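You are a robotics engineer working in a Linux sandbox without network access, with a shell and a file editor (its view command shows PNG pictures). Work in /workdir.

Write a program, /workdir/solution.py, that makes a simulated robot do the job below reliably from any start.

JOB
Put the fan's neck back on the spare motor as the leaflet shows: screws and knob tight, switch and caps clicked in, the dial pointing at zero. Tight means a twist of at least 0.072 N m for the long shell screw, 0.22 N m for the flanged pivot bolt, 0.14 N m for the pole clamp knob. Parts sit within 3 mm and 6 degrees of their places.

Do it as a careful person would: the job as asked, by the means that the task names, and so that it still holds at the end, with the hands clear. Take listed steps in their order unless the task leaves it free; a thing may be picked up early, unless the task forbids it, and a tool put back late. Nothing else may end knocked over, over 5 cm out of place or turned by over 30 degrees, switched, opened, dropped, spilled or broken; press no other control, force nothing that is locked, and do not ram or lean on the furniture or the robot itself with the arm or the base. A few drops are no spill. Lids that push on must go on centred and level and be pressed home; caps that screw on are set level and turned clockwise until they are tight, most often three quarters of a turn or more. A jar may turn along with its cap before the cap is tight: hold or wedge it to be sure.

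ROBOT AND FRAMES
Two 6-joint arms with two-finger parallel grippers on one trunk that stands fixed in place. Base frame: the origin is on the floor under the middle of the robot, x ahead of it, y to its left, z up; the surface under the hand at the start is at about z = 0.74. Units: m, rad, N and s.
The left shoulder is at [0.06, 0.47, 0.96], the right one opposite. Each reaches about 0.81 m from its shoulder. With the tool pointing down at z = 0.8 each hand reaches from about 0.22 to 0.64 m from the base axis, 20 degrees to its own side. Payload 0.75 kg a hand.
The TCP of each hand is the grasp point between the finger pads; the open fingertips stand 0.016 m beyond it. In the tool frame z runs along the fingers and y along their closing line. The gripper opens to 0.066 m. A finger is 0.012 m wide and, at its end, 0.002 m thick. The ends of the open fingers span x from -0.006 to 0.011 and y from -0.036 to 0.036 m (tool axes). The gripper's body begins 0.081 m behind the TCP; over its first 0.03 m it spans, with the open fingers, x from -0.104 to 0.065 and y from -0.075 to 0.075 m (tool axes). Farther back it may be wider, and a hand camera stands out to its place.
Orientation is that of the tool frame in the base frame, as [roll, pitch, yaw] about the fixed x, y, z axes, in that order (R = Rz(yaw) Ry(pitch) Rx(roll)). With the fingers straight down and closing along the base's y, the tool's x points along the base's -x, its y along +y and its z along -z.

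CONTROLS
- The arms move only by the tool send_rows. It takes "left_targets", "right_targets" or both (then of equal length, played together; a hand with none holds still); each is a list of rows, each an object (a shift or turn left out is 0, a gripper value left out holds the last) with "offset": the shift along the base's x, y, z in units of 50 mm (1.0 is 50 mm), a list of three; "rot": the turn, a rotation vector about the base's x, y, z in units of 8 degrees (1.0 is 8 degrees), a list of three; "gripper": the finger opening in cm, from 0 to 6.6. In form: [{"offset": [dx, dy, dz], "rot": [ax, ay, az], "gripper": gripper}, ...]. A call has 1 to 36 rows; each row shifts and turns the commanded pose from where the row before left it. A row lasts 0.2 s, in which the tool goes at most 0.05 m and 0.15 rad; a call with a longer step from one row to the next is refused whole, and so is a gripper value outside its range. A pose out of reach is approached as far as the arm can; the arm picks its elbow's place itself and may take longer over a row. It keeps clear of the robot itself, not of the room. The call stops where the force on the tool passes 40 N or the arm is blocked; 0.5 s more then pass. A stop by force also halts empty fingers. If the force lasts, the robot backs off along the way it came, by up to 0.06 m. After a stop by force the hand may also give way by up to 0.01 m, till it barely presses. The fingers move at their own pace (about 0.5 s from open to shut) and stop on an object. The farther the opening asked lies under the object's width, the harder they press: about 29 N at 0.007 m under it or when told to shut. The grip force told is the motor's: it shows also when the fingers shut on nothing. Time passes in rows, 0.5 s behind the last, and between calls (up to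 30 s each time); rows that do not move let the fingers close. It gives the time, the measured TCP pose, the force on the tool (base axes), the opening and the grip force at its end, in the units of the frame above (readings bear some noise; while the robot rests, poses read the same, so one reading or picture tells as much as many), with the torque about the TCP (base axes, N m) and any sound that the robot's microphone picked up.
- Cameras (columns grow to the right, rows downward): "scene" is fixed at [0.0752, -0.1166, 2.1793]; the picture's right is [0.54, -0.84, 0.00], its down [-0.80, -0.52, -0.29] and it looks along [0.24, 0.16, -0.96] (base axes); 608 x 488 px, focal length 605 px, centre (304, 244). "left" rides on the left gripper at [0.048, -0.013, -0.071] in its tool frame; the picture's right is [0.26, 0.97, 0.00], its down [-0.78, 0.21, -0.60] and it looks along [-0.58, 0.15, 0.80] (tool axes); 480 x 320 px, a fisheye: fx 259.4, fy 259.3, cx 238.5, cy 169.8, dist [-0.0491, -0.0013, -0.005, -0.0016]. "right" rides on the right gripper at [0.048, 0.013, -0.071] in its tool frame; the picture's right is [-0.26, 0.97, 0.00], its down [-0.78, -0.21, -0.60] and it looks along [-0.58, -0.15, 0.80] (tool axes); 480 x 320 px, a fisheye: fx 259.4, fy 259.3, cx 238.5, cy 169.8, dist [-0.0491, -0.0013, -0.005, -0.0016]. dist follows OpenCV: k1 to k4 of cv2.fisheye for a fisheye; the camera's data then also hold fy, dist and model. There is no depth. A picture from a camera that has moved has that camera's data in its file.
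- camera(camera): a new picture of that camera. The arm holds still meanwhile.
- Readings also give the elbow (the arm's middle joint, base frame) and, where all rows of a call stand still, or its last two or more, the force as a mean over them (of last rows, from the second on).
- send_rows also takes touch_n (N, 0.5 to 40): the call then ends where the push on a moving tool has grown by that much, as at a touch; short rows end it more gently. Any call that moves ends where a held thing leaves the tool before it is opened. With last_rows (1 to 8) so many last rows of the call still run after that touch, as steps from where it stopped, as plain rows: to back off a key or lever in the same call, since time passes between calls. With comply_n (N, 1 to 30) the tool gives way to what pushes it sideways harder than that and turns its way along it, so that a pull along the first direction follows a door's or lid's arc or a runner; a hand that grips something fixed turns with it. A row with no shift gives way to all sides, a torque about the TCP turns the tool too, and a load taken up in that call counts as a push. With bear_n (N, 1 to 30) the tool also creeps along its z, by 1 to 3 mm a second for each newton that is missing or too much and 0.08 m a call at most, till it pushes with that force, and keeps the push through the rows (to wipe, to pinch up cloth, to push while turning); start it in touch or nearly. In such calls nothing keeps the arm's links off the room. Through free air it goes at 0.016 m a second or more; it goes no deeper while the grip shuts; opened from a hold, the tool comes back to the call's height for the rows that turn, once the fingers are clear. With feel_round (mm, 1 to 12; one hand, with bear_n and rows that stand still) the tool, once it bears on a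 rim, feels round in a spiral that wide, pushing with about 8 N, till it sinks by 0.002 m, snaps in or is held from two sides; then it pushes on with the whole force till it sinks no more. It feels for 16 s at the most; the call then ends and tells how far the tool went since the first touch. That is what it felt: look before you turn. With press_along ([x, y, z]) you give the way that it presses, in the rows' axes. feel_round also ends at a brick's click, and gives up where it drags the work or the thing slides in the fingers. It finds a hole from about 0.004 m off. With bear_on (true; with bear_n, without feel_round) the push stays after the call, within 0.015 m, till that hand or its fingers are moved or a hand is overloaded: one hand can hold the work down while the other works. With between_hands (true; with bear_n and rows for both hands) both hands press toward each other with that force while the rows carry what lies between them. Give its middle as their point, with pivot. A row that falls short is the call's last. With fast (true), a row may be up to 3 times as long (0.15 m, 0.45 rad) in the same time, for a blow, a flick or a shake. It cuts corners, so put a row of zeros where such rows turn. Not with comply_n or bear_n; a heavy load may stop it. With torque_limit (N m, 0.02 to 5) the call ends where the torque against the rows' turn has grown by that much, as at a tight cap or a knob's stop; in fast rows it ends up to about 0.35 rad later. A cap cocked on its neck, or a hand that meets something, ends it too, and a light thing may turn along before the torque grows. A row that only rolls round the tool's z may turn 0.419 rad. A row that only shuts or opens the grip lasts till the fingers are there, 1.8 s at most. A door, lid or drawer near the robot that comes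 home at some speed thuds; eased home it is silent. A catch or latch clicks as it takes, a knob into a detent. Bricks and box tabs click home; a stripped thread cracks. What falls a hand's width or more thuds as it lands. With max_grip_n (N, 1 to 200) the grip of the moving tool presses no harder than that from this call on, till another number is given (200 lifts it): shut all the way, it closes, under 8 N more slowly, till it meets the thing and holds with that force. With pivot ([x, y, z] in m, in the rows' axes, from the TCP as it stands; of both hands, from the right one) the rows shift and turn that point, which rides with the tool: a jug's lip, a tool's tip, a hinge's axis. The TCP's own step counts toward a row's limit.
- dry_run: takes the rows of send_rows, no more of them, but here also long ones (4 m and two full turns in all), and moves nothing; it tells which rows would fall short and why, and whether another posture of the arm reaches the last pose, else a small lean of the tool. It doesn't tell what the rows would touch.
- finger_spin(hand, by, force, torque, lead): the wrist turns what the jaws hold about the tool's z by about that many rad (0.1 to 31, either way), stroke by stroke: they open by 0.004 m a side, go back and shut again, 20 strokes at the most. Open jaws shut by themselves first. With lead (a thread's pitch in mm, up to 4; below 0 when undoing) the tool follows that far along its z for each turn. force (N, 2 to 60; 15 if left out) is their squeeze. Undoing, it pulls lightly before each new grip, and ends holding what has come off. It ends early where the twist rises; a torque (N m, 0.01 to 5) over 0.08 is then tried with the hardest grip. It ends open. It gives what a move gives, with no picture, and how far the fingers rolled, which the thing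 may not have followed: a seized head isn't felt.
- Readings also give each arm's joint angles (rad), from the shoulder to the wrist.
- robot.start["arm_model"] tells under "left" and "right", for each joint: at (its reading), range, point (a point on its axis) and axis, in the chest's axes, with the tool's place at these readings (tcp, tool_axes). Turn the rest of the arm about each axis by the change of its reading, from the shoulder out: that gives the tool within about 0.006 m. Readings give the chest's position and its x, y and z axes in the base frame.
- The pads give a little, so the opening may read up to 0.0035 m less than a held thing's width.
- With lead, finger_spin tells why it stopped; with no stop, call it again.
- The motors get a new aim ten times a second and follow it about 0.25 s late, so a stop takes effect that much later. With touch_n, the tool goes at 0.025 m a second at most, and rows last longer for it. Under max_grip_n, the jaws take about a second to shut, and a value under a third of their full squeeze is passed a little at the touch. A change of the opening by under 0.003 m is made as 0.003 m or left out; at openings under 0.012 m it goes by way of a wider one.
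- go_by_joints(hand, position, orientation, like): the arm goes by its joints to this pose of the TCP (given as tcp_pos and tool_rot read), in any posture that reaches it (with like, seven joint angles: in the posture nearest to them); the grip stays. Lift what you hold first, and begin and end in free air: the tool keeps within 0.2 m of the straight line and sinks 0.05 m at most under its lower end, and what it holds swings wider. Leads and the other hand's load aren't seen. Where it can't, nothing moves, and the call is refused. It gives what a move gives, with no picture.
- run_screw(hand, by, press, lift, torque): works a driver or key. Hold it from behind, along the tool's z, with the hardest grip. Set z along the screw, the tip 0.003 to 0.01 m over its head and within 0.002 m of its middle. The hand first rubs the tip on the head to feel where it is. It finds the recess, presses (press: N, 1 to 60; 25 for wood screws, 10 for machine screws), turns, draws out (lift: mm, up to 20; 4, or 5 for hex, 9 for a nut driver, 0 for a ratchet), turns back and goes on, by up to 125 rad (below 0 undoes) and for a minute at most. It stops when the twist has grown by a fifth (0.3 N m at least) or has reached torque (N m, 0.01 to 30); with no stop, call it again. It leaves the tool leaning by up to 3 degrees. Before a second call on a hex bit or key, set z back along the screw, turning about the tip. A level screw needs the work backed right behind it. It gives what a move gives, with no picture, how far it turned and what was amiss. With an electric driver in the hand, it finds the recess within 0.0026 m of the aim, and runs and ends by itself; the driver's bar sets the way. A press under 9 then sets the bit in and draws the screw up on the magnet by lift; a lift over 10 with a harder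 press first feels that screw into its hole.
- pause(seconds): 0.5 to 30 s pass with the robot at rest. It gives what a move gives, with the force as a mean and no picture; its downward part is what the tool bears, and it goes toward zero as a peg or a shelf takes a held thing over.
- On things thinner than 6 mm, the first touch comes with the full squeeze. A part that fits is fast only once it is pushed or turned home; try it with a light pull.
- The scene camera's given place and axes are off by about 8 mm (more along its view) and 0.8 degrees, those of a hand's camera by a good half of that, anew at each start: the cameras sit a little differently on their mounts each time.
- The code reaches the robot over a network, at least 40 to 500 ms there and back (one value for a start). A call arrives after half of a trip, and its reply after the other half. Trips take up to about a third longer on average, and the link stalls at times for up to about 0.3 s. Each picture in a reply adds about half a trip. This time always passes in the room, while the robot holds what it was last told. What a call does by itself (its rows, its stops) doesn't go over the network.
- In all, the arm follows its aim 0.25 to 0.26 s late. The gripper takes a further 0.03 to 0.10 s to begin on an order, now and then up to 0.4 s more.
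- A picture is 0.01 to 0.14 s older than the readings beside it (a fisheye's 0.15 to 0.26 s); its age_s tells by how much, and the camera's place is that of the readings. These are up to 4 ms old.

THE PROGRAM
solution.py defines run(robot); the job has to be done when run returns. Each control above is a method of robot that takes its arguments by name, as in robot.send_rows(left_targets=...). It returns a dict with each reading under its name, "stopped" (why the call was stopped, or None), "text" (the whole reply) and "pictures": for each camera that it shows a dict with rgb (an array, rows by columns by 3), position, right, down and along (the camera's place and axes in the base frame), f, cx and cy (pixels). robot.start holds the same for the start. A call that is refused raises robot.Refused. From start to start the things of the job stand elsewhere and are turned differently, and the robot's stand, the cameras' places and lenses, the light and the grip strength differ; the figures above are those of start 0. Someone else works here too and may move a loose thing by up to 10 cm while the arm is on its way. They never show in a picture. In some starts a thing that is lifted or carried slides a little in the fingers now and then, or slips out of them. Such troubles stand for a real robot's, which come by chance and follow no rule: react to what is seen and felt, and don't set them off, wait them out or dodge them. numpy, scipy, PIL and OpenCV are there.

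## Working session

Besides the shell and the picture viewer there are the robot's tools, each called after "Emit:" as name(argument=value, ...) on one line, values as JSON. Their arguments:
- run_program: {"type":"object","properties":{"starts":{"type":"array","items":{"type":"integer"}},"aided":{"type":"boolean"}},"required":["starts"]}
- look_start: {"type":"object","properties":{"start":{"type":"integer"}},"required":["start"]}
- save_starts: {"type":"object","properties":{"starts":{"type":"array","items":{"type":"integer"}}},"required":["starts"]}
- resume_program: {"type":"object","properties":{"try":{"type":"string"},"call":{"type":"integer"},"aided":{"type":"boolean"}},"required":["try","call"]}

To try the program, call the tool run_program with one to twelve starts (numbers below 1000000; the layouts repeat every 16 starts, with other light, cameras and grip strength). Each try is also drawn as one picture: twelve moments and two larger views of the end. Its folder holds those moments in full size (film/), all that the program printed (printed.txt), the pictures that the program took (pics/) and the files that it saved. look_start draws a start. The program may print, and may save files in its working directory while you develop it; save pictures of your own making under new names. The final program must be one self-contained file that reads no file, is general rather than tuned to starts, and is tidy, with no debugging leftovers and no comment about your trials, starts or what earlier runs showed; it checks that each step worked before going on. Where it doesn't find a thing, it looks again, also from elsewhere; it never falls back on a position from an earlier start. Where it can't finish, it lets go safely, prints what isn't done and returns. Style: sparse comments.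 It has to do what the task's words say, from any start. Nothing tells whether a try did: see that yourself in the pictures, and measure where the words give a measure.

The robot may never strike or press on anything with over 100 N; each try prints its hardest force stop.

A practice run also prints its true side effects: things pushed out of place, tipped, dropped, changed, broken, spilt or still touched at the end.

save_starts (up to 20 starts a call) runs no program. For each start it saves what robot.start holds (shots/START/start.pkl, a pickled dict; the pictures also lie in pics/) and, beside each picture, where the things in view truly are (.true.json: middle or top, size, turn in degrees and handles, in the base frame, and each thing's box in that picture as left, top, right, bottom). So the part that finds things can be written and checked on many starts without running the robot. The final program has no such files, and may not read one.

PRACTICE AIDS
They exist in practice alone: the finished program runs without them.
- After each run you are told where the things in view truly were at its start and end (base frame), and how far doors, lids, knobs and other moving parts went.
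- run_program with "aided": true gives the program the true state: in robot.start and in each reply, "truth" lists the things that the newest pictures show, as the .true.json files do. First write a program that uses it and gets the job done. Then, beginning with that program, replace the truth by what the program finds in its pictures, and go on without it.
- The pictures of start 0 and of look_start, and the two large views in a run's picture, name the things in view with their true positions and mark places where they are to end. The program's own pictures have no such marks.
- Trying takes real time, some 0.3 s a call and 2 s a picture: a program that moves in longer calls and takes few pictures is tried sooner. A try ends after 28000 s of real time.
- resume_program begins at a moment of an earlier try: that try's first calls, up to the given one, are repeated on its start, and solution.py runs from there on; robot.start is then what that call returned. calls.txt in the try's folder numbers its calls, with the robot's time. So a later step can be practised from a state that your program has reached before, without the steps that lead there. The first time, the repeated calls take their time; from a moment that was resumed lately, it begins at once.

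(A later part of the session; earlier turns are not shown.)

```bash
cd /workdir; cat src/d_arm.py
```

```text
# ---------------------------------------------------------------- an arm

DOWN = turn(EY, 180)
PAD = np.array([3.0, 0, 13.0]) * MM
TIP = np.array([0, 0, 15.4]) * MM
WIDEST = 66 * MM
REACH = 0.6
# A joint hangs by SAG, trails its aim by PLAY in the way it last moved, and gives by 1 / STIFFNESS under a torque.
SAG = np.array([0, 20.0, 8.0, 0, 1.0, 0]) * 1e-3
PLAY = np.array([2.5, 15.0, 6.0, 3.0, 3.5, 3.0]) * 1e-3
LEEWAY = np.array([0.05, 0.003, 0.05, 0.05, 0.05, 0.05])
TICK = 1.6e-3
STIFFNESS = np.array([200.0, 430, 430, 100, 100, 50])
ROLL_STIFFNESS = 9.3
# Doubt about the arm's base, its joints' zeros and the camera's mount.
DOUBT = np.r_[np.array([20, 20, 7]) * MM, np.array([0.4, 0.4, 2, 0.6, 0.6, 0.6, 2.5, 2.5, 2.5]) * DEG, [3.5 * MM] * 3, [0.45 * DEG] * 3]
FINGERS = {side: finger_shape(side) for side in (1, -1)}
FAT_FINGERS = {side: finger_shape(side, 0.9) for side in (1, -1)}


class Trouble(Exception):
    """A step went otherwise than planned."""


def spun(axis, angles):
    """Rotations about one coordinate axis, as a stack of poses."""
    i, j = (axis + 1) % 3, (axis + 2) % 3
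    T = np.zeros(np.shape(angles) + (4, 4)) + np.eye(4)
    T[..., i, i] = T[..., j, j] = np.cos(angles)
    T[..., j, i] = np.sin(angles)
    T[..., i, j] = -T[..., j, i]
    return T


def small_log(T):
    w = [T[..., 2, 1] - T[..., 1, 2], T[..., 0, 2] - T[..., 2, 0], T[..., 1, 0] - T[..., 0, 1]]
    return np.concatenate([T[..., :3, 3], np.stack(w, -1) / 2], -1)


def lifted(T, height):
    return pose(EZ * height) @ T


def between(A, B, share):
    return pose(A[:3, 3] + share * (B[:3, 3] - A[:3, 3]), rot(share * rotvec(B[:3, :3] @ A[:3, :3].T)) @ A[:3, :3])


class Arm:
    """Kinematics, calibration and motion. Poses are true ones; joint values are as the motors read them."""

    def __init__(self, robot, side):
        self.robot, self.side = robot, side
        model, chest = robot.start["arm_model"][side], np.array(robot.start["chest position"])
        self.shoulder, elbow, wrist = np.array(model["point"])[[1, 3, 5]] + chest
        tool = pose(model["tcp"] + chest, np.array(model["tool_axes"]).T)
        self.links = norm(elbow - self.shoulder), norm(wrist - elbow), norm(tool[:3, 3] - wrist)
        self.forget()
        real = [0, 1, 3, 4, 5, 6]
        q = self.nominal_joints(tool)
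        self.signs = np.sign((self.jacobian(q)[3:].T * np.array(model["axis"])[real]).sum(1))
        self.zeros = q - self.signs * np.array(model["at"])[real]
        self.limits = np.sort(self.zeros + self.signs * np.array(model["range"])[real].T, 0) + [[1], [-1]] * LEEWAY
        self.read(robot.start)
        self.lens = Picture(robot.start["pictures"][side])
        self.mount = inv(self.nominal(self.q)) @ self.lens.T
        self.aim, self.way, self.lag = self.q, np.zeros(6), -SAG
        self.held, self.grasp, self.span, self.clicked = None, None, 0.0, False

    # kinematics

    def chain(self, q):
        """Frames at the elbow, the wrist and the tool."""
        upper, fore, hand = (pose(EX * length) for length in self.links)
        elbow = pose(self.shoulder) @ spun(2, q[..., 0]) @ spun(1, q[..., 1]) @ upper
        wrist = elbow @ spun(1, q[..., 2]) @ fore
        return elbow, wrist, wrist @ spun(0, q[..., 3]) @ spun(1, q[..., 4]) @ spun(0, q[..., 5]) @ (hand @ spun(1, np.pi / 2))

    def nominal(self, q):
        return self.chain(q)[2]

    def nominal_joints(self, T):
        upper, fore, hand = self.links
        v = T[..., :3, 3] - hand * T[..., :3, 2] - self.shoulder
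        waist = np.arctan2(v[..., 1], v[..., 0])
        elbow = np.arccos(np.clip(((v * v).sum(-1) - upper ** 2 - fore ** 2) / (2 * upper * fore), -1, 1))
        shoulder = -np.arctan2(v[..., 2], np.hypot(v[..., 0], v[..., 1])) - np.arctan2(fore * np.sin(elbow), upper + fore * np.cos(elbow))
        M = spun(1, -shoulder - elbow) @ spun(2, -waist) @ T @ spun(1, -np.pi / 2)
        wrist = np.arctan2(M[..., 1, 0], -M[..., 2, 0]), np.arccos(np.clip(M[..., 0, 0], -1, 1)), np.arctan2(M[..., 0, 1], M[..., 0, 2])
        return np.stack([waist, shoulder, elbow, *wrist], -1)

    def base(self, errors):
        return pose(self.shoulder) @ exp(errors[:6]) @ pose(-self.shoulder)

    def true(self, q, errors=None):
        errors = self.errors if errors is None else errors
        return self.base(errors) @ self.nominal(q + errors[6:12])

    def joints(self, T):
        return self.nominal_joints(inv(self.base(self.errors)) @ T) - self.errors[6:12]

    def stretch(self, q):
        upper, fore, _ = self.links
        return np.sqrt(upper ** 2 + fore ** 2 + 2 * upper * fore * np.cos(q[..., 2]))

    def unsteadiness(self, q):
        """The nearer the arm is to being straight, the more its elbow jitters."""
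        return 8 * np.exp((self.stretch(q) - REACH) / (30 * MM))

    def allows(self, q):
        within = ((q > self.limits[0]) & (q < self.limits[1])).all(-1)
        return within & (self.stretch(q) < REACH) & (self.stretch(q) > 0.17) & (q[..., 4] > 0.2) & (np.abs(q[..., [0, 3]]) < 1.9).all(-1)

    def jacobian(self, q, point=(0, 0, 0)):
        """How a point of the tool moves and turns with each joint, in the room's axes."""
        T = self.true(q + np.vstack([np.zeros(6), np.eye(6) * 1e-6])) @ pose(point)
        return adjoint(pose(R=T[0, :3, :3])) @ small_log(inv(T[0]) @ T[1:]).T / 1e-6

    @property
    def tool(self):
        return self.true(self.q)

    @property
    def load(self):
        """Points of the held part in the tool's frame."""
        return np.zeros((0, 3)) if self.held is None else apply(self.grasp, self.held.points)

    # calibration

    def forget(self):
        self.errors, self.doubt, self.sightings = np.zeros(18), np.diag(DOUBT ** 2), []

    def eye(self, q, errors=None):
        """The camera's pose in the room, or without joint values in the tool's frame."""
        errors = self.errors if errors is None else errors
        mount = self.mount @ exp(errors[12:])
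        return mount if q is None else self.true(q, errors) @ mount

    def eye_jacobian(self, q):
        back = np.linalg.inv(self.eye(q))
        return np.stack([small_log(back @ self.eye(q, self.errors + e)) for e in np.eye(18) * 1e-6], -1) / 1e-6

    def compare(self, picture, shape, T, others, carried=False, **search):
        """Fits a shape whose pose T is known, in the room or on the tool, within the doubt about the camera."""
        A, J = adjoint(inv(T) @ picture.T), self.eye_jacobian(None if carried else picture.q)
        return Fit(shape, T, A @ (2 * J @ self.doubt @ J.T + spread(0.4, 0.12)) @ A.T, [picture], others, **search)

    def learn(self, picture, T, fit, carried=False):
        """Takes a good fit as a measurement of where the camera truly is."""
        if fit.count < 60 or fit.score < 0.27:
            return False
        q, A = None if carried else picture.q, adjoint(inv(fit.T) @ picture.T)
        information = 0.3 * A.T @ fit.information @ A
        information = np.linalg.solve(np.eye(6) + information @ spread(0.15, 0.05), information)
        self.sightings.append((q, self.eye(q) @ inv(picture.T) @ T @ inv(fit.T) @ picture.T, information))
        self.calibrate()
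        self.place(picture)
        return True

    def recentre(self):
        """Shifts and turns all sightings so that the arm's base stands at its own place; returns that change."""
        change = inv(self.base(self.errors * np.isin(range(18), (0, 1, 5))))
        self.sightings = [(q, T if q is None else change @ T, information) for q, T, information in self.sightings]
        self.calibrate()
        return change

    def calibrate(self):
        groups = [[s for s in self.sightings if (s[0] is None) == carried] for carried in (False, True)]
        for _ in range(3):
            H, b = np.diag(DOUBT ** -2), -self.errors / DOUBT ** 2
            for group in filter(None, groups):
                q, seen, information = zip(*group)
                q = None if q[0] is None else np.array(q)
                miss = small_log(np.linalg.inv(self.eye(q)) @ np.array(seen))
                J = np.broadcast_to(self.eye_jacobian(q), (len(miss), 6, 18))
                chi = np.einsum("ni,nij,nj->n", miss, information, miss)
                weighted = J.transpose(0, 2, 1) @ (np.array(information) / np.sqrt(1 + chi / 8)[:, None, None])
                H, b = H + (weighted @ J).sum(0), b + (weighted @ miss[..., None]).sum(0)[:, 0]
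            self.doubt = np.linalg.inv(H)
            self.errors = self.errors + self.doubt @ b

    def place(self, picture):
        picture.T = self.eye(picture.q)
        back = inv(self.eye(None))
        picture.blockers[:2] = [(FAT_FINGERS[s], back @ pose(EY * s * picture.width / 2)) for s in (1, -1)]

    def picture(self):
        picture = Picture(self.robot.camera(camera=self.side)["pictures"][self.side])
        picture.q, picture.width, picture.arm = self.q, self.width, self
        self.place(picture)
        return picture

    def sight_fingers(self, picture):
        solids = [Hull(s.corners / MM + [0, side * picture.width / MM / 2, 0], i == 0)
                  for side in (1, -1) for i, s in enumerate(FINGERS[side].solids)]
        picture.blockers = []
        fit = self.compare(picture, Shape(solids), self.true(picture.q), [], carried=True, **WIDE_SEARCH)
        self.learn(picture, self.true(picture.q), fit, carried=True)
        self.place(picture)

    # motion

    def read(self, reply):
        self.q = self.zeros + self.signs * np.delete(reply[self.side + "_joint angles"], 2)
        self.width = reply[self.side + "_width"]
        self.force, self.torque = np.array(reply[self.side + "_contact_force"]), np.array(reply[self.side + "_ft_torque"])

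    def aim_for(self, q, way=0):
        """The aim under which the joints come to rest at q, having moved a given way; the shoulder's load grows with reach."""
        load = np.ones(6)
        load[1] = (self.links[0] * np.cos(q[1]) + self.links[1] * np.cos(q[1] + q[2])) / 0.48
        return q + (self.lag + PLAY * way) * load

    def jump(self, q, mend=True):
        """Goes by the joints, after which the aim is known exactly, whereas rows let it drift."""
        T = self.nominal(q)
        angles = np.arctan2(T[2, 1], T[2, 2]), -np.arcsin(T[2, 0]), np.arctan2(T[1, 0], T[0, 0])
        like = np.insert((q - self.zeros) * self.signs, 2, 0)
        self.moved(q, self.robot.go_by_joints(hand=self.side, position=T[:3, 3].tolist(), orientation=np.array(angles).tolist(),
                                              like=like.tolist()), mend)

    def moved(self, aim, reply, mend=True):
        self.read(reply)
        self.aim = aim
        self.clicked |= any(line.startswith("heard") and ("snap" in line or "click" in line) for line in reply["text"].splitlines())
        if reply["stopped"]:
            self.aim, self.way = self.q, np.zeros(6)
            if mend:
                with contextlib.suppress(self.robot.Refused):
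                    self.jump(self.aim_for(self.q), mend=False)
            raise Trouble(f"the {self.side} arm was stopped")

    def play(self, aims, opening=None, fast=False):
        """Sends joint aims as rows."""
        steps = []
        for a, b in zip([self.aim, *aims], aims):
            way = log(inv(self.nominal(a)) @ self.nominal(b))
            steps += list(np.linspace(a, b, 2 + int(max(norm(way[:3]) / 0.048, norm(way[3:]) / (0.42 if fast else 0.145))))[1:])
        for first in range(0, len(steps), 36):
            part = np.array(steps[first:first + 36])
            T = self.nominal(np.vstack([self.aim, part]))
            rows = [{"offset": ((B[:3, 3] - A[:3, 3]) / 0.05).round(9).tolist(),
                     "rot": (rotvec(B[:3, :3] @ A[:3, :3].T) / (8 * DEG)).round(9).tolist()} for A, B in zip(T, T[1:])]
            if opening is not None:
                rows[0]["gripper"] = float(np.clip(opening * 100, 0, 6.6))
            self.moved(part[-1], self.robot.send_rows(**{self.side + "_targets": rows}, fast=fast))

    def follow(self, path, opening=None, rest=0, free=True):
        """Moves the joints along a path. In free air, what they fall short by is made up for in later moves."""
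        aims, start = [], self.q
        for before, q in zip([start, *path], path):
            self.way = np.clip(self.way + (q - before) / 0.0005, -1, 1)
            aims.append(self.aim_for(q, self.way))
        self.play(aims + aims[-1:] * rest, opening)
        if free:
            short = (path[-1] - self.q) * (np.abs(self.q - start) > 0.006)
            self.lag = np.clip(self.lag + 0.2 * short, -SAG - PLAY, -SAG + PLAY)

    def nudge(self, step, relax=False, ticks=1):
        """A small step of some joints; one that sticks gets a further tick each time. Relaxed, the others don't creep."""
        way = np.sign(step)
        change = way * np.maximum(way * (self.aim_for(self.q + step, 0.85 * way) - self.aim), ticks * TICK)
        if relax:
            change = np.where(way, change, self.aim_for(self.q) - self.aim)
        self.way = np.where(way, way, self.way * (not relax))
        try:
            self.jump(self.aim + change)
        except self.robot.Refused:
            note("refused")
            self.play([self.aim + change])

    def grip(self, opening):
        self.play([self.aim], opening)

    def roll(self, by, point=TIP):
        """Rolls the hand clockwise about the line from the wrist through a point of the tool."""
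        axis = unit(point + EZ * self.links[2])
        q = self.joints(self.tool @ np.array([about(point, axis * a) for a in np.linspace(0, by, 2 + int(abs(by) / 0.34))]))
        self.play(list(self.aim + np.unwrap(q, axis=0)[1:] - q[0]), fast=True)

    def twist(self):
        """The torque with which the hand rolls clockwise, from how far it trails its aim."""
        return (self.aim[5] - self.q[5]) * ROLL_STIFFNESS

    def paced(self, a, b):
        """A straight way in joint space, cut into rows."""
        shares = np.linspace(0, 1, 41)
        T = self.nominal(a + shares[:, None] * (b - a))
        steps = small_log(np.linalg.inv(T[:-1]) @ T[1:])
        time = np.r_[0, np.cumsum(np.maximum(np.linalg.norm(steps[:, :3], axis=1) / 0.032, np.linalg.norm(steps[:, 3:], axis=1) / 0.1))]
        return list(a + np.interp(np.linspace(0, time[-1], int(time[-1]) + 2)[1:], time, shares)[:, None] * (b - a))

    def glide(self, T, pace=6 * MM, **how):
        """Moves the tool in a straight line."""
        start = self.tool
        way = log(inv(start) @ T)
        n = 1 + int(max(norm(way[:3]) / pace, norm(way[3:]) / 0.08))
        path = self.joints(np.array([between(start, T, (i + 1) / n) for i in range(n)]))
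        if (self.stretch(path) > REACH + 4 * MM).any() or np.abs(np.diff([self.q, *path], axis=0)).max() > 1:
            raise Trouble("that lies out of reach")
        self.follow(list(path), **how)

    def settle(self, T, point=PAD, within=0.45 * MM, height=None, tries=9):
        """Sets the wrist so that the shoulder alone, in going down, takes a point of the tool to its place in T.

        With a tolerance for the height, the elbow takes it there instead, which it does in finer steps.
        """
        joints = [1 if height is None else 2, 3, 4, 5]
        for left in range(tries, -1, -1):
            miss = apply(T, point) - apply(self.tool, point)
            twist = rotvec(T[:3, :3] @ self.tool[:3, :3].T)[2]
            J = self.jacobian(self.q, point)[[0, 1, 2, 5]]
            if height is not None and (abs(miss[2]) < height or left < tries / 2):
                miss[2] = 0
            step, A = np.zeros(6), J[:, joints]
            step[joints] = np.linalg.solve(A.T @ A + 0.01 ** 2 * np.eye(4), A.T @ np.r_[miss, twist])
            off = np.abs(step) * np.r_[0, 0, 0, np.linalg.norm(J[:2, 3:5], axis=0), 0.045] / within
            off[2] = 0 if height is None else abs(miss[2]) / height
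            if off.max() < 1 or not left:
                return
            if left < tries - 1 and angle(self.tool[:3, 2], T[:3, 2]) > 5:
                raise Trouble("something is in the hand's way")
            step *= off >= 1
            if 0 < abs(step[3]) < 0.005:
                step[0], step[3] = step[3] * (J[:2, 3] @ J[:2, 0]) / (J[:2, 0] @ J[:2, 0]), 0
            self.nudge(step, relax=True)

    def trim(self, T, point=PAD, within=1 * MM):
        """Brings all joints to their values for T, till a point of the tool is in its place."""
        for _ in range(6):
            step = self.joints(T) - self.q
            if norm(apply(T, point) - apply(self.tool, point)) < within or np.abs(step).max() < 1.5 * TICK:
                return
            self.nudge(step * (np.abs(step) > 1.5 * TICK), relax=True)

    def draw_out(self, height, step):
        """Lifts a thing out of a narrow hole, each joint aiming only a little ahead, so that it doesn't wedge."""
        T = self.tool
        for _ in range(40):
            risen = max(self.height(T), 0)
            if risen > height:
                return
            way = self.joints(lifted(T, 1.2 * risen + step)) - self.q
            self.nudge(way * (np.abs(way) > TICK), relax=True)
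            note("sink", self, T, PAD)
        raise Trouble("it sticks in its hole")

    def rise(self, height, point=PAD):
        """Lifts the tool by the shoulder alone."""
        T = lifted(self.tool, height)
        for _ in range(6):
            if self.height(T, point) < -0.25 * height:
                self.nudge(np.eye(6)[1] * self.height(T, point) / -self.jacobian(self.q, point)[2, 1], ticks=2)

    def height(self, T, point=PAD):
        return (apply(self.tool, point) - apply(T, point))[2]

    def bears(self):
        return self.force[2] > 8

    def dip(self, T, point=PAD, ticks=1):
        """Lowers the tool by the shoulder till it bears or is down at T; tells how far above T it is then."""
        for _ in range(14):
            left = self.height(T, point)
            if left < 0.6 * MM or self.bears():
                break
            self.nudge(np.eye(6)[1] * min(left, 3 * MM) / -self.jacobian(self.q, point)[2, 1], ticks=ticks)
            note("sink", self, T, point)
        return self.height(T, point)
```

```bash
cd /workdir; cat src/i_driver.py; cat src/e_parts.py
```

```text
# ---------------------------------------------------------------- the screwdriver

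COLLAR, HANDLE, SUNK = 109 * MM, 153 * MM, 64 * MM
# The bit's thin end doesn't show in pictures; it lies that far from where it seems, in the left hand's axes.
BIT = np.array([1.7, -0.4, 0]) * MM
# How far the hand rolls to either side, bare and with the screwdriver; its own friction shows as a twist of up to IDLE_TWIST.
SWING, BIT_SWING, IDLE_TWIST = 2.65, 1.7, 0.1


class Driving(Search):
    """The right hand fetches the screwdriver by its collar; the left one, which reaches the neck, takes it from behind."""

    meeting, collar_grip, dropped = None, None, False

    def first_free(self, arm, tools, moves, things, enough=15 * MM):
        """The first of some tool poses that leaves the hand room, also after each of some moves, or else the roomiest."""
        spare = np.full(len(tools), enough)
        for poses in (tools, *(move(tools) for move in moves)):
            q = arm.joints(poses)
            ok = arm.allows(q) & (arm.stretch(q) < REACH - 12 * MM) & (np.abs(q[:, 5]) < 2.8) & (q[:, 4] > 0.5) & (spare > 0)
            spare[~ok] = -1
            if ok.any():
                spare[ok] = np.minimum(spare[ok], self.clearance(arm, q[ok], 50 * MM, things, arm.load, enough))
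        if spare.max() < 0:
            raise Trouble("there is no room to handle the screwdriver")
        return tools[spare.argmax()]

    def clasp(self, arm, T, back, point):
        """Takes the screwdriver at T, coming along the fingers."""
        driver, height = self.driver, apply(inv(self.driver.T) @ T, point)[2]
        self.go(arm, T @ pose(-back * EZ), WIDEST)
        if self.refine(driver, [self.look(arm)], (2, 2, 1), (1.5, 1.5, 5), (3, 2, 1)).score < 0.25:
            raise Trouble("the screwdriver isn't where it was")
        T = pose(apply(driver.T, height * EZ) - apply(T, point)) @ T
        arm.glide(T, 12 * MM, opening=46 * MM)
        arm.trim(T, point)
        arm.grip(0)
        note("gripped", arm, T, point)
        if arm.width < 15 * MM:
            raise Trouble("the screwdriver isn't in the fingers")
        grasp = inv(arm.tool) @ driver.T
        arm.held, arm.grasp, arm.span = driver, pose(-apply(grasp, height * EZ) * EY) @ grasp, arm.width

    def unclasp(self, arm, back):
        arm.grip(46 * MM)
        self.driver.T, arm.held = arm.tool @ arm.grasp, None
        poses = np.array([arm.tool @ pose(-share * back * EZ) for share in (1, 0.85, 0.7, 0.55)])
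        arm.glide(poses[arm.allows(arm.joints(poses)).argmax()], 12 * MM)

    def hold_out(self, arm, T):
        self.go(arm, T)
        self.check_grasp(arm, self.look(arm))
        self.driver.T, self.busy = arm.tool @ arm.grasp, self.arms[arm is self.arms[0]]

    def draw_driver(self):
        """Lifts the screwdriver out of its block with the right hand."""
        arm = self.busy = self.arms[1]
        collar = pose(apply(self.driver.T, COLLAR * EZ))
        tools = np.array([collar @ turn(EZ, yaw) @ turn(EY, -tilt) @ turn(EX, 180) @ pose(-PAD)
                          for tilt in (70, 64, 58) for yaw in (98, 90, 82, 10, 0)])
        T = self.first_free(arm, tools, (lambda T: lifted(T, 90 * MM), lambda T: T @ shift(z=-55)), self.things(self.driver), enough=8 * MM)
        self.clasp(arm, T, 55 * MM, PAD)
        T, self.collar_grip = arm.tool, inv(arm.grasp)
        arm.draw_out(SUNK - 10 * MM, 6 * MM)
        arm.glide(lifted(T, 90 * MM), free=False)
        self.check_grasp(arm, self.look(arm), inv(arm.tool) @ self.driver.T)
        if self.in_hole(arm, arm.tool):
            self.unclasp(arm, 55 * MM)
            raise Trouble("the screwdriver has slid back into its block")

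    def pass_left(self):
        left, right = self.arms
        held = pose(R=right.tool[:3, :3]) @ pose(-right.grasp[:3, 3])
        tools = np.array([pose([x, y, TABLE + z]) @ turn(EZ, yaw - heading(held[:3, 2])) @ held for z in (0.07, 0.09)
                          for x, y in ((0.28, 0.03), (0.24, 0.02), (0.3, 0.08), (0.22, -0.01)) for yaw in (125, 115, 135)])
        self.hold_out(right, self.first_free(right, tools, (lambda T: T @ shift(z=-55),), self.things()))
        self.meeting = self.driver.T
        tools = self.driver.T @ self.driver.turns @ pose(HANDLE * EZ) @ DOWN
        self.clasp(left, self.first_free(left, tools, (lambda T: T @ shift(z=-85),), self.things(self.driver)), 85 * MM, TIP)
        self.unclasp(right, 55 * MM)
        self.check_grasp(left, self.look(left))

    def pass_right(self):
        left, right = self.arms
        tools = np.array([shift(-d / 3, d) @ self.meeting @ inv(left.grasp) for d in (0, 25, 50, 75, 100)])
        self.hold_out(left, self.first_free(left, tools, (lambda T: T @ shift(z=-70),), self.things()))
        self.clasp(right, self.driver.T @ self.collar_grip, 55 * MM, PAD)
        self.unclasp(left, 85 * MM)
        self.check_grasp(right, self.look(right))

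    def sheathe_driver(self, arm, home):
        """Lowers the screwdriver, held by its collar, into its block."""
        self.go(arm, lifted(home @ inv(arm.grasp), 88 * MM))
        for misses in range(12):
            self.check_grasp(arm, self.look(arm))
            T, tip = pose(1.5 * peck(misses)) @ home @ inv(arm.grasp), arm.grasp[:3, 3]
            arm.glide(lifted(T, SUNK + 3 * MM), 3 * MM)
            arm.trim(lifted(T, SUNK + 3 * MM), tip)
            note("gripped", arm, T, tip)
            self.sink(arm, arm.height(T, tip) - 2 * MM, tip, 7 * MM)
            note("inserted", arm, T, tip)
            if arm.height(T, tip) < SUNK - 20 * MM:
                self.unclasp(arm, 55 * MM)
                self.driver.T = self.bench.T @ DRIVER_HOLE
                return
            arm.glide(lifted(T, SUNK + 12 * MM))
        raise Trouble("the screwdriver doesn't go into its block")

    def wield_driver(self):
        left, right = self.arms
        if left.held is None:
            if right.held is None:
                self.draw_driver()
            self.pass_left()
        return left

    def stow_driver(self):
        left, right = self.arms
        if left.held is not None:
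            self.pass_right()
        if right.held is not None:
            self.sheathe_driver(right, self.bench.T @ DRIVER_HOLE)
            if self.refine(self.driver, [self.look(right)], (2, 2, 1), (1.5, 1.5, 5), (3, 2, 1)).score < 0.25:
                raise Trouble("the screwdriver doesn't stand in its block")
        return True

    def wind(self, arm, point, end, torque, astray=lambda: False):
        """Rolls the hand on in small steps; tells whether it bore a torque with some to spare before the roll's end."""
        twists, goal = [0], 1.4 * torque + IDLE_TWIST
        while arm.q[5] < end - 0.25 * (twists[-1] < 0.7 * goal) and min(twists[-2:]) < goal and not astray():
            arm.roll(np.clip(0.3 * (goal + IDLE_TWIST / 2 - max(twists[-2:])) / goal, 0.03, 0.3) if twists[-1] < goal else 0.01, point)
            twists.append(arm.twist())
        note("stroke", arm, point, np.array(twists) * 100, [arm.torque[2] * 100])
        return min(twists[-2:]) >= goal and not astray()

    def aim_bit(self, arm, key, aside):
        """Looks at the bit and the screw; returns the bit's place on the tool and the pose in which it meets the head."""
        part, pictures = self.parts[key], self.check_seat(arm, key)
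        proud, tip = SEATS[key].thread.proud(part.wound), arm.grasp[:3, 3] + BIT
        part.T = lifted(self.seat_of(key), proud)
        if not SEATS[key].base:
            self.refine(part, pictures, (1, 1, 0.3), 0.1)
        return tip, self.bit_stance(arm, key, tip, aside)

    def bit_stance(self, arm, key, tip, aside=0):
        return self.stance(apply(self.parts[key].T, EZ * SEATS[key].thread.head) + aside, tip, 14 * MM, [arm], -BIT_SWING)[1]

    def press_and_turn(self, arm, key, aside):
        """One stroke of the screwdriver; tells whether the bit sat in the recess and whether the screw is tight."""
        def astray():
            off = apply(arm.tool, tip) - apply(T, tip)
            return norm(off[:2]) > 4 * MM or off[2] < -4.5 * MM or off[2] > -0.4 * MM and arm.q[5] > begun + 1.3

        self.go(arm, lifted(self.bit_stance(arm, key, arm.grasp[:3, 3] + BIT), 12 * MM))
        for _ in range(2):
            tip, T = self.aim_bit(arm, key, aside)
            self.come_down(arm, T, 3.5 * MM, tip, within=0.5 * MM)
            arm.nudge(np.zeros(6), relax=True)
        arm.dip(lifted(T, -5.5 * MM), tip, 2)
        note("stroke", arm, tip, tip * 1e3)
        begun = arm.q[5]
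        tight = self.wind(arm, tip, BIT_SWING + 0.3, SEATS[key].thread.torque, astray)
        engaged = not astray()
        self.parts[key].wound += engaged * (arm.q[5] - begun - 0.4) / (2 * np.pi)
        note("shot", arm, self.parts[key])
        self.draw_bit(arm, tip)
        return engaged, tight

    def drive(self, key):
        """Tightens a screw with the screwdriver, which is taken afresh once it has turned askew in the fingers."""
        part, thread, misses = self.parts[key], SEATS[key].thread, 0
        part.T = lifted(self.seat_of(key), thread.proud(part.wound))
        for _ in range(14 + int(2 * max(thread.turns - part.wound, 0))):
            arm = self.wield_driver()
            if angle(arm.grasp[:3, 2], -EZ) > 7:
                self.pass_right()
                self.pass_left()
            engaged, tight = self.press_and_turn(arm, key, 1.3 * peck(misses))
            misses += not engaged
            if tight:
                self.check_seat(arm, key)
                return True
        raise Trouble(f"the {part.name} doesn't get tight")

    def draw_bit(self, arm, tip):
        """Under a twist the bit wedges in the recess and lifts the work, so it is unwound and wiggled on its way out."""
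        arm.roll(-0.05 - max(arm.twist(), 0) / ROLL_STIFFNESS, tip)
        arm.nudge(np.zeros(6), relax=True)
        arm.rise(3 * MM, tip)
        note("shot", arm, self.driver)
        for by in (0.05, -0.05):
            arm.roll(by, tip)
        arm.rise(10 * MM, tip)

    def pinch_head(self, arm, T, thread, proud):
        """Shuts the fingertips on a fastener's head. They stand on its flange if it has one, which gives them the most of a low head."""
        T = lifted(T, proud if thread.flanged else proud / 2)
        if arm.height(T, TIP) > 9 * MM or angle(arm.tool[:3, 2], T[:3, 2]) > 3:
            self.come_down(arm, T, (1 + 3 * thread.flanged) * MM, TIP, thread.opening, 1.5 * MM)
        if thread.flanged:
            arm.settle(T, TIP, 1.1 * MM)
            arm.dip(lifted(T, -2 * MM), TIP, 2)
        else:
            arm.settle(T, TIP, 1.1 * MM, 0.6 * MM + 0.1 * proud)
            arm.nudge(np.zeros(6), relax=True)
        arm.grip(0)
        note("stroke", arm, TIP)
        return arm.width > EMPTY

    def unhook(self, arm, T, thread):
        """Stirs a screw that has caught on the rim of its thread, till it sinks out of the fingers' reach."""
        for tries in range(10):
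            if not self.pinch_head(arm, pose(peck(2 * tries) / 2 + EZ * (thread.proud(0) + 4 * MM)) @ T, thread, 0):
                break
            with contextlib.suppress(Trouble):
                arm.roll(SWING)
            arm.grip(thread.opening)
            arm.roll(arm.joints(T)[5] - arm.q[5])
        arm.grip(thread.opening)

    def turn_head(self, arm, part, thread):
        """One stroke of the fingers, which may slip off; tells whether a screw is about snug, or a knob tight."""
        begun, left, tight = arm.q[5], 2 * np.pi * (thread.turns - 0.2 - part.wound), False
        with contextlib.suppress(Trouble):
            if thread.head or left > 2 * SWING:
                arm.roll(np.clip(left, 0.1, 2 * SWING))
            else:
                tight = self.wind(arm, TIP, SWING + 0.1, 1.15 * thread.torque)
        part.wound += (arm.q[5] - begun) / (2 * np.pi)
        return part.wound > thread.turns - 0.4 if thread.head else tight

    def twirl(self, key):
        """Runs a fastener in with the fingers. What they leave of a screw's turns falls to the screwdriver."""
        part, thread, empty = self.parts[key], SEATS[key].thread, 0
        note("snapshot", "turn_" + key)
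        arm, T = self.stance(apply(self.seat_of(key), EZ * thread.level), hover=22 * MM, roll=-SWING)
        self.go(arm, lifted(T, 22 * MM), thread.opening)
        self.check_seat(arm, key)
        part.T = self.seat_of(key)
        T = pose(apply(part.T, EZ * thread.level) - apply(T, TIP)) @ T
        if part.slender:
            self.unhook(arm, T, thread)
        for strokes_left in range(19, -1, -1):
            felt = self.pinch_head(arm, lifted(T, -empty * MM), thread, thread.proud(part.wound))
            empty = 0 if felt else empty + 1
            done = felt and self.turn_head(arm, part, thread)
            if done or empty > 3 or not strokes_left:
                break
            arm.grip(thread.opening)
            if thread.flanged:
                arm.rise(4 * MM, TIP)
            if felt:
                arm.roll(arm.joints(T)[5] - arm.q[5])
        arm.nudge(np.zeros(6), relax=True)
        self.withdraw(arm)
        if not (part.wound or thread.flanged and self.seated(arm, key)):
            part.T, part.fitted = None, False
            raise Trouble(f"the {part.name} isn't in its hole")
        if not (done or thread.head):
            raise Trouble(f"the {part.name} doesn't get tight")
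        return True


# ---------------------------------------------------------------- the parts

ROUND = 24
# Redness and brightness beside the table's wood.
BLACK, WHITE, GREY, STEEL, RED, BROWN, ORANGE = (0, -1.8), (0, 0.9), (0, 0.4), (0, 0), (0.85, -0.9), (0.35, -0.9), (0.35, -0.3)


def hand_points():
    """Points of the shut right hand: place, the way it goes as the jaws open, and the room that it needs."""
    rows = []
    for side, z in itertools.product((1, -1), (15.6, 12, 8, 3, -3, -10, -19, -30, -41)):
        s = (15.6 - z) / 56.6
        for x, y in itertools.product(np.linspace(-3.4 - 16 * s, 8.6 + 12.4 * s, 3), (5 * s, 2 + 19 * s)):
            rows.append((x, side * y, z, side, 0.6 + 4 * s))
    rows += [(x, side * y, -53, side, 6) for side in (1, -1) for x in (-22, 0, 23) for y in (5, 21)]
    rows += [(x, side * 15, -66, side, 12) for side in (1, -1) for x in (-12, 12)]
    rows += [(x, y, -86, 0, 15.5) for x in (-7, 7) for y in np.linspace(-65, 65, 9)]
    rows += [(x, y, z, 0, 20) for y in (-9, 9) for x, z in ((-93, -100), (-80, -116))]
    rows += [(-52, 0, -118, 0, 22), (-22, 0, -115, 0, 25), (-5, 0, -115, 0, 21), (54, 15, -80, 0, 14), (35, 8, -88, 0, 7)]
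    rows += [(0, 0, z, 0, 37) for z in (-152, -178)]
    return np.array(rows) * [MM, MM, MM, 0.5, MM]


HAND = hand_points()


def pinch(z, width, x=0.0, across=(0,), dislike=0.0, askew=0):
    """Places where the pads can close on a part: frame (closing along its y), width, a cost, and how far askew will do to fetch it."""
    return [(shift(x, 0, z) @ (turn(EZ, a) if np.isscalar(a) else a), width * MM, dislike, askew) for a in across]


class Thing:
    """A shape, and T, where it is believed to be."""

    def __init__(self, shape, T=None):
        self.shape, self.T, self.sure = shape, T, False


class Part(Thing):
    """A loose part, the ways it can rest and those it may be set down in.

    It fits again after 1 / fold of a turn about its z, and looks the same after that or after 1 / looks of a turn.
    In a deceptive one, one face may pass for another. A slender one is held so that the camera sees its tip, and needs a steady hand.
    """

    def __init__(self, name, shape, fold, colour, pinches, rests=(0,), stays=None, looks=None, deceptive=False, slender=False):
        super().__init__(shape)
        self.name, self.fold, self.colour, self.deceptive, self.slender = name, fold, colour, deceptive, slender
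        self.fitted, self.wound, self.misses, self.presses, self.fumbles = False, 0.0, 0, 0, []
        self.turns, self.alike = (spun(2, np.arange(n) * 2 * np.pi / n) for n in (fold, looks or fold))
        points = np.vstack([shape.edges(eye)[:, :3] for eye in (EX, EY, EX + EY, EX - EY)])
        self.points = points[np.unique((points / (0.13 * shape.radius)).round(), axis=0, return_index=True)[1]]
        leans = [[turn(EY, r) if np.isscalar(r) else r for r in ways] for ways in (rests, stays or rests[:1])]
        self.rests, self.stays = ([lifted(R, -(points @ R[2, :3]).min()) for R in ways] for ways in leans)
        grips = [(F @ turn(EZ, flip) @ turn(EY, tilt) @ DOWN @ pose(-PAD), *rest)
                 for F, *rest in pinches for flip in ((0, 180) if fold % 2 or F[2, 1] or F[0, 3] else (0,)) for tilt in np.arange(-180, 180, 7.5)]
        body = HAND[:, 4] * (HAND[:, 3] == 0)
        grips = [g for g in grips if (shape.distance(apply(g[0], HAND[:, :3] + HAND[:, 3:4] * EY * (g[1] + 2 * MM))) > body).all()]
        grips = [g for g in grips if not slender or inv(g[0])[0, 3] > 6 * MM]
        self.grips, self.widths, self.dislikes, self.askews = map(np.array, zip(*grips))

    def facing(self, T, earlier):
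        """Of the poses that look like T, the one that is most like an earlier one, above all in its x axis."""
        return max(T @ self.alike, key=lambda T: (T * earlier)[:3, :2].sum(0) @ (3, 1))

    def resting(self, T):
        """The rest that is nearest to a pose."""
        return max(np.concatenate([rest @ self.alike for rest in self.rests]), key=lambda rest: T[2, :3] @ rest[2, :3])

    def same_side_up(self, A, B):
        return ((self.resting(A) @ self.turns)[:, 2, :3] @ self.resting(B)[2, :3]).max() > 0.999

    def settled(self, T, floor):
        """The pose in which it comes to rest when let go at T."""
        rest = self.resting(T)
        R = T @ inv(rest)
        rest = turn(EZ, heading([R[0, 0] + R[1, 1], R[1, 0] - R[0, 1]])) @ rest
        return pose([*(apply(T, self.shape.middle) - apply(rest, self.shape.middle))[:2], floor]) @ rest

    def over(self, T, height):
        """The point that lies a height over its top."""
        return np.r_[apply(T, self.shape.middle)[:2], apply(T, self.points)[:, 2].max() + height]

    def bite(self, tools, widths):
        """For some tool poses, how far from their tips both jaws still meet the part."""
        depths, shares = np.arange(1, 17, 1.5) * MM, np.array([[0.47, 0.4], [-0.47, -0.4]])
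        tools = (inv(self.T) @ tools @ pose(TIP + PAD * EX))[:, None, None, None, :3]
        points = tools[..., 3] + tools[..., 1] * (widths[:, None, None] * shares)[..., None, None] - tools[..., 2] * depths[:, None]
        return np.where(self.shape.distance(points) < 0, depths, 0.5 * MM).max((2, 3)).min(1)

    def misgivings(self, tools):
        """A cost for tool poses like those with which taking it has failed."""
        return sum(3 * np.exp(-(((tools - T)[:, :3] / [0.5, 0.5, 0.5, 10 * MM]) ** 2).sum((1, 2))) for T in self.fumbles)

    def doubt(self, T, mm, degrees, point=None, rolled=0):
        """Covariance in the part's frame, from deviations about its middle or a point, in the axes that T is given in."""
        A = adjoint(inv(T) @ pose(apply(T, self.shape.middle) if point is None else point))
        A[5] *= self.fold != ROUND
        return A @ spread(mm, degrees) @ A.T + spread(0, (0, 0, rolled * (4 < self.fold < ROUND)))


def make_parts():
    around, flat = np.arange(0, 180, 30), turn(EX, 90)
    screws = [Part(f"{side} shell screw", screw_shape(), ROUND, STEEL, pinch(42.5, 8.2) + pinch(42, 8.2, -2.9, dislike=2)
                   + pinch(24, 4.8, -1.2, dislike=1, askew=40), (87,), slender=True) for side in ("left", "right")]
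    return dict(
        ring=Part("tilt ring", ring_shape(), ROUND, BLACK, pinch(5, 37.4) + pinch(7, 37.4, dislike=0.3)),
        lower=Part("lower shell", lower_shape(), 1, WHITE, pinch(28, 38.6, -59), (0, 180)),
        switch=Part("switch", switch_shape(), 1, BROWN, pinch(18, 27.5, across=(0, 90))
                    + pinch(14, 27.5, across=(0, 90), dislike=0.5, askew=20), (0, 90), (0, -90), looks=4, deceptive=True),
        terminal=Part("terminal block", terminal_shape(), 2, ORANGE,
                      pinch(16, 13.4, askew=40) + pinch(16, 31.4, across=(90,)), (0, flat, 90)),
        capacitor=Part("capacitor", capacitor_shape(), 2, BLACK, pinch(21, 13.6, askew=40) + pinch(21, 31.7, across=(90,)), (0, flat)),
        sleeve=Part("pole sleeve", sleeve_shape(), ROUND, BLACK, pinch(0, 31.8, askew=40) + pinch(0, 52, 11, (flat,), 1, 10)
                    + pinch(-17, 31.8, dislike=1, askew=20) + pinch(17, 31.8, dislike=1, askew=20)
                    + pinch(-22, 7, 13.5, (90,), 3, 60) + pinch(22, 7, 13.5, (90,), 3, 60), (90, 0)),
        upper=Part("upper shell", upper_shape(), 1, WHITE, pinch(25, 14.4, -79.5, (90,))),
        screw1=screws[0],
        screw2=screws[1],
        washer=Part("washer", washer_shape(), ROUND, RED, pinch(3.6, 27.4) + pinch(5, 27.4, dislike=0.3) + pinch(6, 27.4, dislike=1)),
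        bolt=Part("pivot bolt", bolt_shape(), ROUND, STEEL, pinch(25, 20.8) + pinch(11, 4.6, dislike=1, askew=50)
                  + pinch(26.5, 8, -7, (turn(EY, 19) @ flat,), dislike=2, askew=20), (71, 180), (71, 90)),
        bush=Part("cord bush", bush_shape(), ROUND, BLACK, pinch(13, 15.8), (0, 90, 180), (0, 90)),
        cap=Part("pivot cap", cap_shape(), ROUND, GREY, pinch(8, 34.6)),
        knob=Part("clamp knob", knob_shape(), 8, BLACK, pinch(22, 29.6, across=(0, 15, 30), askew=20)
                  + pinch(18.5, 29.6, across=(0, 22), dislike=1), (51, 90, 0, 180, 148), (51, 86)),
        dial=Part("dial", dial_shape(), 1, BLACK, pinch(18, 6.4) + pinch(8, 34, across=around, dislike=4)),
    )


class Seat:
    """Where a part goes on its base part. Its point `lead` meets the rim `entry` millimetres higher, and is surely in below `inside`.

    It is let go `drop` above its place. `push` is the height of its top and the opening of the fingers that press on it.
    In a `shallow` seat a part only stays once it has clicked. One that hides its lead from the camera is fed in `blind`.
    """

    def __init__(self, base, T, entry, inside, lead=(0, 0, 0), drop=0.0, push=(), thread=None, shallow=False, blind=False):
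        self.base, self.T, self.push, self.thread, self.shallow, self.blind = base, T, [v * MM for v in push], thread, shallow, blind
        self.entry, self.inside, self.lead, self.drop = entry * MM, inside * MM, np.array(lead) * MM, drop * MM


class Thread:
    """The twist that a fastener needs, its pitch and turns, the height of its recess if any, and where the fingertips hold it."""

    def __init__(self, torque, pitch, turns, head, level, width, flanged=False):
        self.torque, self.turns, self.flanged = torque, turns, flanged
        self.pitch, self.head, self.level, self.opening = np.array([pitch, head, level, width + 8.5]) * MM

    def proud(self, wound):
        """How far it still stands out after some turns."""
        return max(self.turns - wound, 0) * self.pitch


# In the leaflet's order.
SEATS = dict(
    ring=Seat(None, shift(0, 0, 57.7), 21.5, 17),
    lower=Seat(None, shift(-71.7, 0, 46), 13, 10, (71.7, 0, 20.5)),
    switch=Seat("lower", shift(0, 0, 9.7) @ turn(EZ, -90), 5, 4.2, push=(27.7, 14)),
    terminal=Seat("lower", shift(26.5, 0, 9.7) @ turn(EZ, 90), 5, 2.5),
    capacitor=Seat("lower", shift(-26.5, 0, 9.7) @ turn(EZ, 90), 5, 2.5),
    sleeve=Seat("lower", shift(-77, 0, 29.6) @ turn(EY, 90), 16, 13, drop=5),
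    upper=Seat("lower", shift(0, 0, 30), 13, 10),
    screw1=Seat("upper", shift(0, 34.8, -10.8), 40.3, 20, drop=5, thread=Thread(0.072, 0.8, 6.1, 43.9, 41.8, 8.2)),
    screw2=Seat("upper", shift(0, -34.8, -10.8), 40.3, 20, drop=5, thread=Thread(0.072, 0.8, 6.1, 43.9, 41.8, 8.2)),
    washer=Seat(None, shift(0, 0, 75.9), 3.5, 2.3),
    bolt=Seat(None, shift(0, 0, 56.3), 23, 16, drop=12, thread=Thread(0.22, 0.9, 6.5, 29.3, 25.3, 9.2, flanged=True), blind=True),
    bush=Seat("upper", shift(30.3, 0, 30.1), 6.3, 4.2, push=(17.8, 8), shallow=True),
    cap=Seat(None, shift(0, 0, 75.2), 10, 7, push=(14, 12)),
    knob=Seat("upper", shift(-79.5, 0, 20), 11, 8, drop=5, thread=Thread(0.14, 1.1, 5, 0, 17.5, 31)),
    dial=Seat("upper", shift(0, 0, 30.5) @ turn(EZ, 90), 6.5, 6.5, push=(22.9, 0)),
)
```

```bash
cd /workdir; cat dev/m_job.py; cat dev/mk.py; cat dev/L; ls runs | tail -15; cat dev/t8.py
```

```text
def main(job):
    if not CFG.get('state'):
        job.survey()
        for k,p in job.parts.items(): say('seen',k,p.sure,'MISSING' if p.T is None else off_truth(p,p.T))
    if CFG.get('first'): exec(CFG['first'],globals(),dict(job=job))
    for key in CFG.get('steps',list(SEATS)):
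        snapshot(key)
        try:
            if key in CFG.get('exp',()):
                if not job.parts[key].fitted: job.persist(key,job.advance)
                snapshot('turn_'+key); globals()['exp_'+key](job)
            else: job.fit_part(key)
        except Exception as e:
            say('FAILED',key,e if isinstance(e,Trouble) else traceback.format_exc()); print('FAILED',key,str(e)[:80])
            if any(a.held is job.driver for a in job.arms): break
            try: job.withdraw(job.busy)
            except Exception as e: say('no withdraw',e)
            if key in('lower','upper'): break
        if SPY.truth: say('RESULT',key,off_truth(job.parts[key],job.seat_of(key)))
    job.clear_hands()
def exp_screw2(job):
    if job.arms[0].held is None:
        for k in('screw1','screw2'): job.persist(k,job.twirl); snapshot('twirled')
        job.wield_driver(); snapshot('wield')
    for k in('screw1','screw2'): job.persist(k,job.drive)
    snapshot('stow'); job.stow_driver()
def exp_drop(job,where):
    state=dict(first=True)
    def step(key):
        if state.pop('first',None):
            job.draw_driver(); arm=job.arms[1]
            if where=='carry': job.go(arm,pose(job.bench.T[:3,3]*[0,1,0]+[0.36,-0.2,TABLE+0.09]-(arm.tool@arm.grasp)[:3,3])@arm.tool)
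            if where in('meet','cradle'): job.pass_left(); arm=job.arms[0]
            if where=='cradle': job.go(arm,job.stance(apply(job.bench.T,[-0.08,-0.07,0.13]),arm.grasp[:3,3],0.014,[arm])[1])
            snapshot('drop'); arm.grip(0.06); arm.play([arm.aim]*5); arm.grip(0); job.busy=arm
            raise Trouble('dropped on purpose')
        say('RETRIEVED'); job.wield_driver(); return job.stow_driver()
    try: job.persist('bolt',step)
    except Trouble as e: say('FAILED',e)
def _dropper():
    follow,settle=Arm.follow,Arm.settle
    def due(arm,mode):
        if arm.held is None or JOB is None: return None
        key=[k for k,p in dict(JOB.parts,driver=JOB.driver).items() if p is arm.held][0]; d=CFG.get('drops',{}).get(key)
        return (key,d[1]) if d and d[0]==mode else None
    def let_go(arm,key,path=None):
        w=arm.width; del CFG['drops'][key]; say('DROP',key,(apply(inv(JOB.bench.T)@arm.tool,PAD))*1000)
        if path: follow(arm,path,w+0.012,free=False)
        else: arm.grip(w+0.012)
        arm.play([arm.aim]*2); arm.grip(0); raise Trouble('dropped on purpose')
    def new_follow(arm,path,*a,**k):
        import sys
        caller=sys._getframe(1).f_code.co_name; d=due(arm,'travel' if caller=='travel' else 'lift')
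        if d and len(path)>2:
            n=int(np.clip(round(d[1]*len(path)),1,len(path)-1)); follow(arm,path[:n],free=False); let_go(arm,d[0],path[n:n+1])
        return follow(arm,path,*a,**k)
    def new_settle(arm,*a,**k):
        d=due(arm,'down')
        if d:
            arm.glide(pose(np.array([*d[1],4])*MM)@arm.tool); let_go(arm,d[0])
        return settle(arm,*a,**k)
    Arm.follow,Arm.settle=new_follow,new_settle
_dropper()
if CFG.get('nodrive'): TIGHTENED_AFTER.clear()
# mk.py main.py "dict(...)"  -> development build ; mk.py final [path] -> plain build
import sys,glob,re
src=re.sub(r'~(?=-?\d)','',''.join(open(f).read() for f in sorted(glob.glob('/workdir/src/[a-y]_*.py'))))
R=lambda f:open('/workdir/dev/'+f).read()
if sys.argv[1]=='final':
    src=re.sub(r'(?m)^ *note\(.*\n','',src); compile(src,'s','exec'); assert 'note(' not in src
    open(sys.argv[2] if sys.argv[2:] else '/workdir/solution.py','w').write(src)
else: open('/workdir/solution.py','w').write("import os\nos.environ['OPENBLAS_NUM_THREADS']='1'\n"+src+R('aid.py')+R('hooks.py')+'CFG=%s\n'%sys.argv[2]+R(sys.argv[1]))
#!/bin/bash
# L run from to [exclude]
sed -n "/${2:-.}/,/${3:-STEP end}/p" /workdir/runs/$1/log.txt | sed 's/.*Fz-\?[0-9]*;//' | grep -v "${4:-settled}" | cut -c1-${W:-170}
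050_start409
050_start410
050_start412
050_start413
050_start414
051_start501
051_start503
051_start504
051_start507
051_start508
051_start509
051_start510
051_start511
051_start512
051_start515
# t8.py run:state:key ... : route in a recorded state
from lib import *
for a in sys.argv[1:]:
    run,st,key=a.split(':'); room,P=world(run,st); p=room.parts[key]
    for a_ in room.arms: a_.held=None
    for i in range(3):
        t0=time.time(); t,stops=room.route(p,lifted(room.seat_of(key),SEATS[key].drop)@p.turns)
        if not np.isfinite(t.cost): print(a,'inf'); continue
        q=t.arm.joints(t.tool[None])
        print(a,'%.1f'%t.cost,t.arm.side,'via' if stops else 'direct','tilt %.0f az %.0f slope %.0f w %.0f open %.0f bite %.1f spare %.1f q4 %.2f q5 %.1f'%(angle(t.tool[:3,2],-EZ),heading(t.tool[:3,2]),t.tool[2,1]/DEG,p.widths[t.grip]*1e3,t.opening*1e3,p.bite(t.tool[None],p.widths[[t.grip]])[0]*1e3,room.clearance(t.arm,q,t.opening,room.things(p))[0]*1e3,q[0,4],q[0,5]),(apply(t.tool,PAD)-apply(p.T,p.shape.middle))*1e3,'%.1fs'%(time.time()-t0))
```

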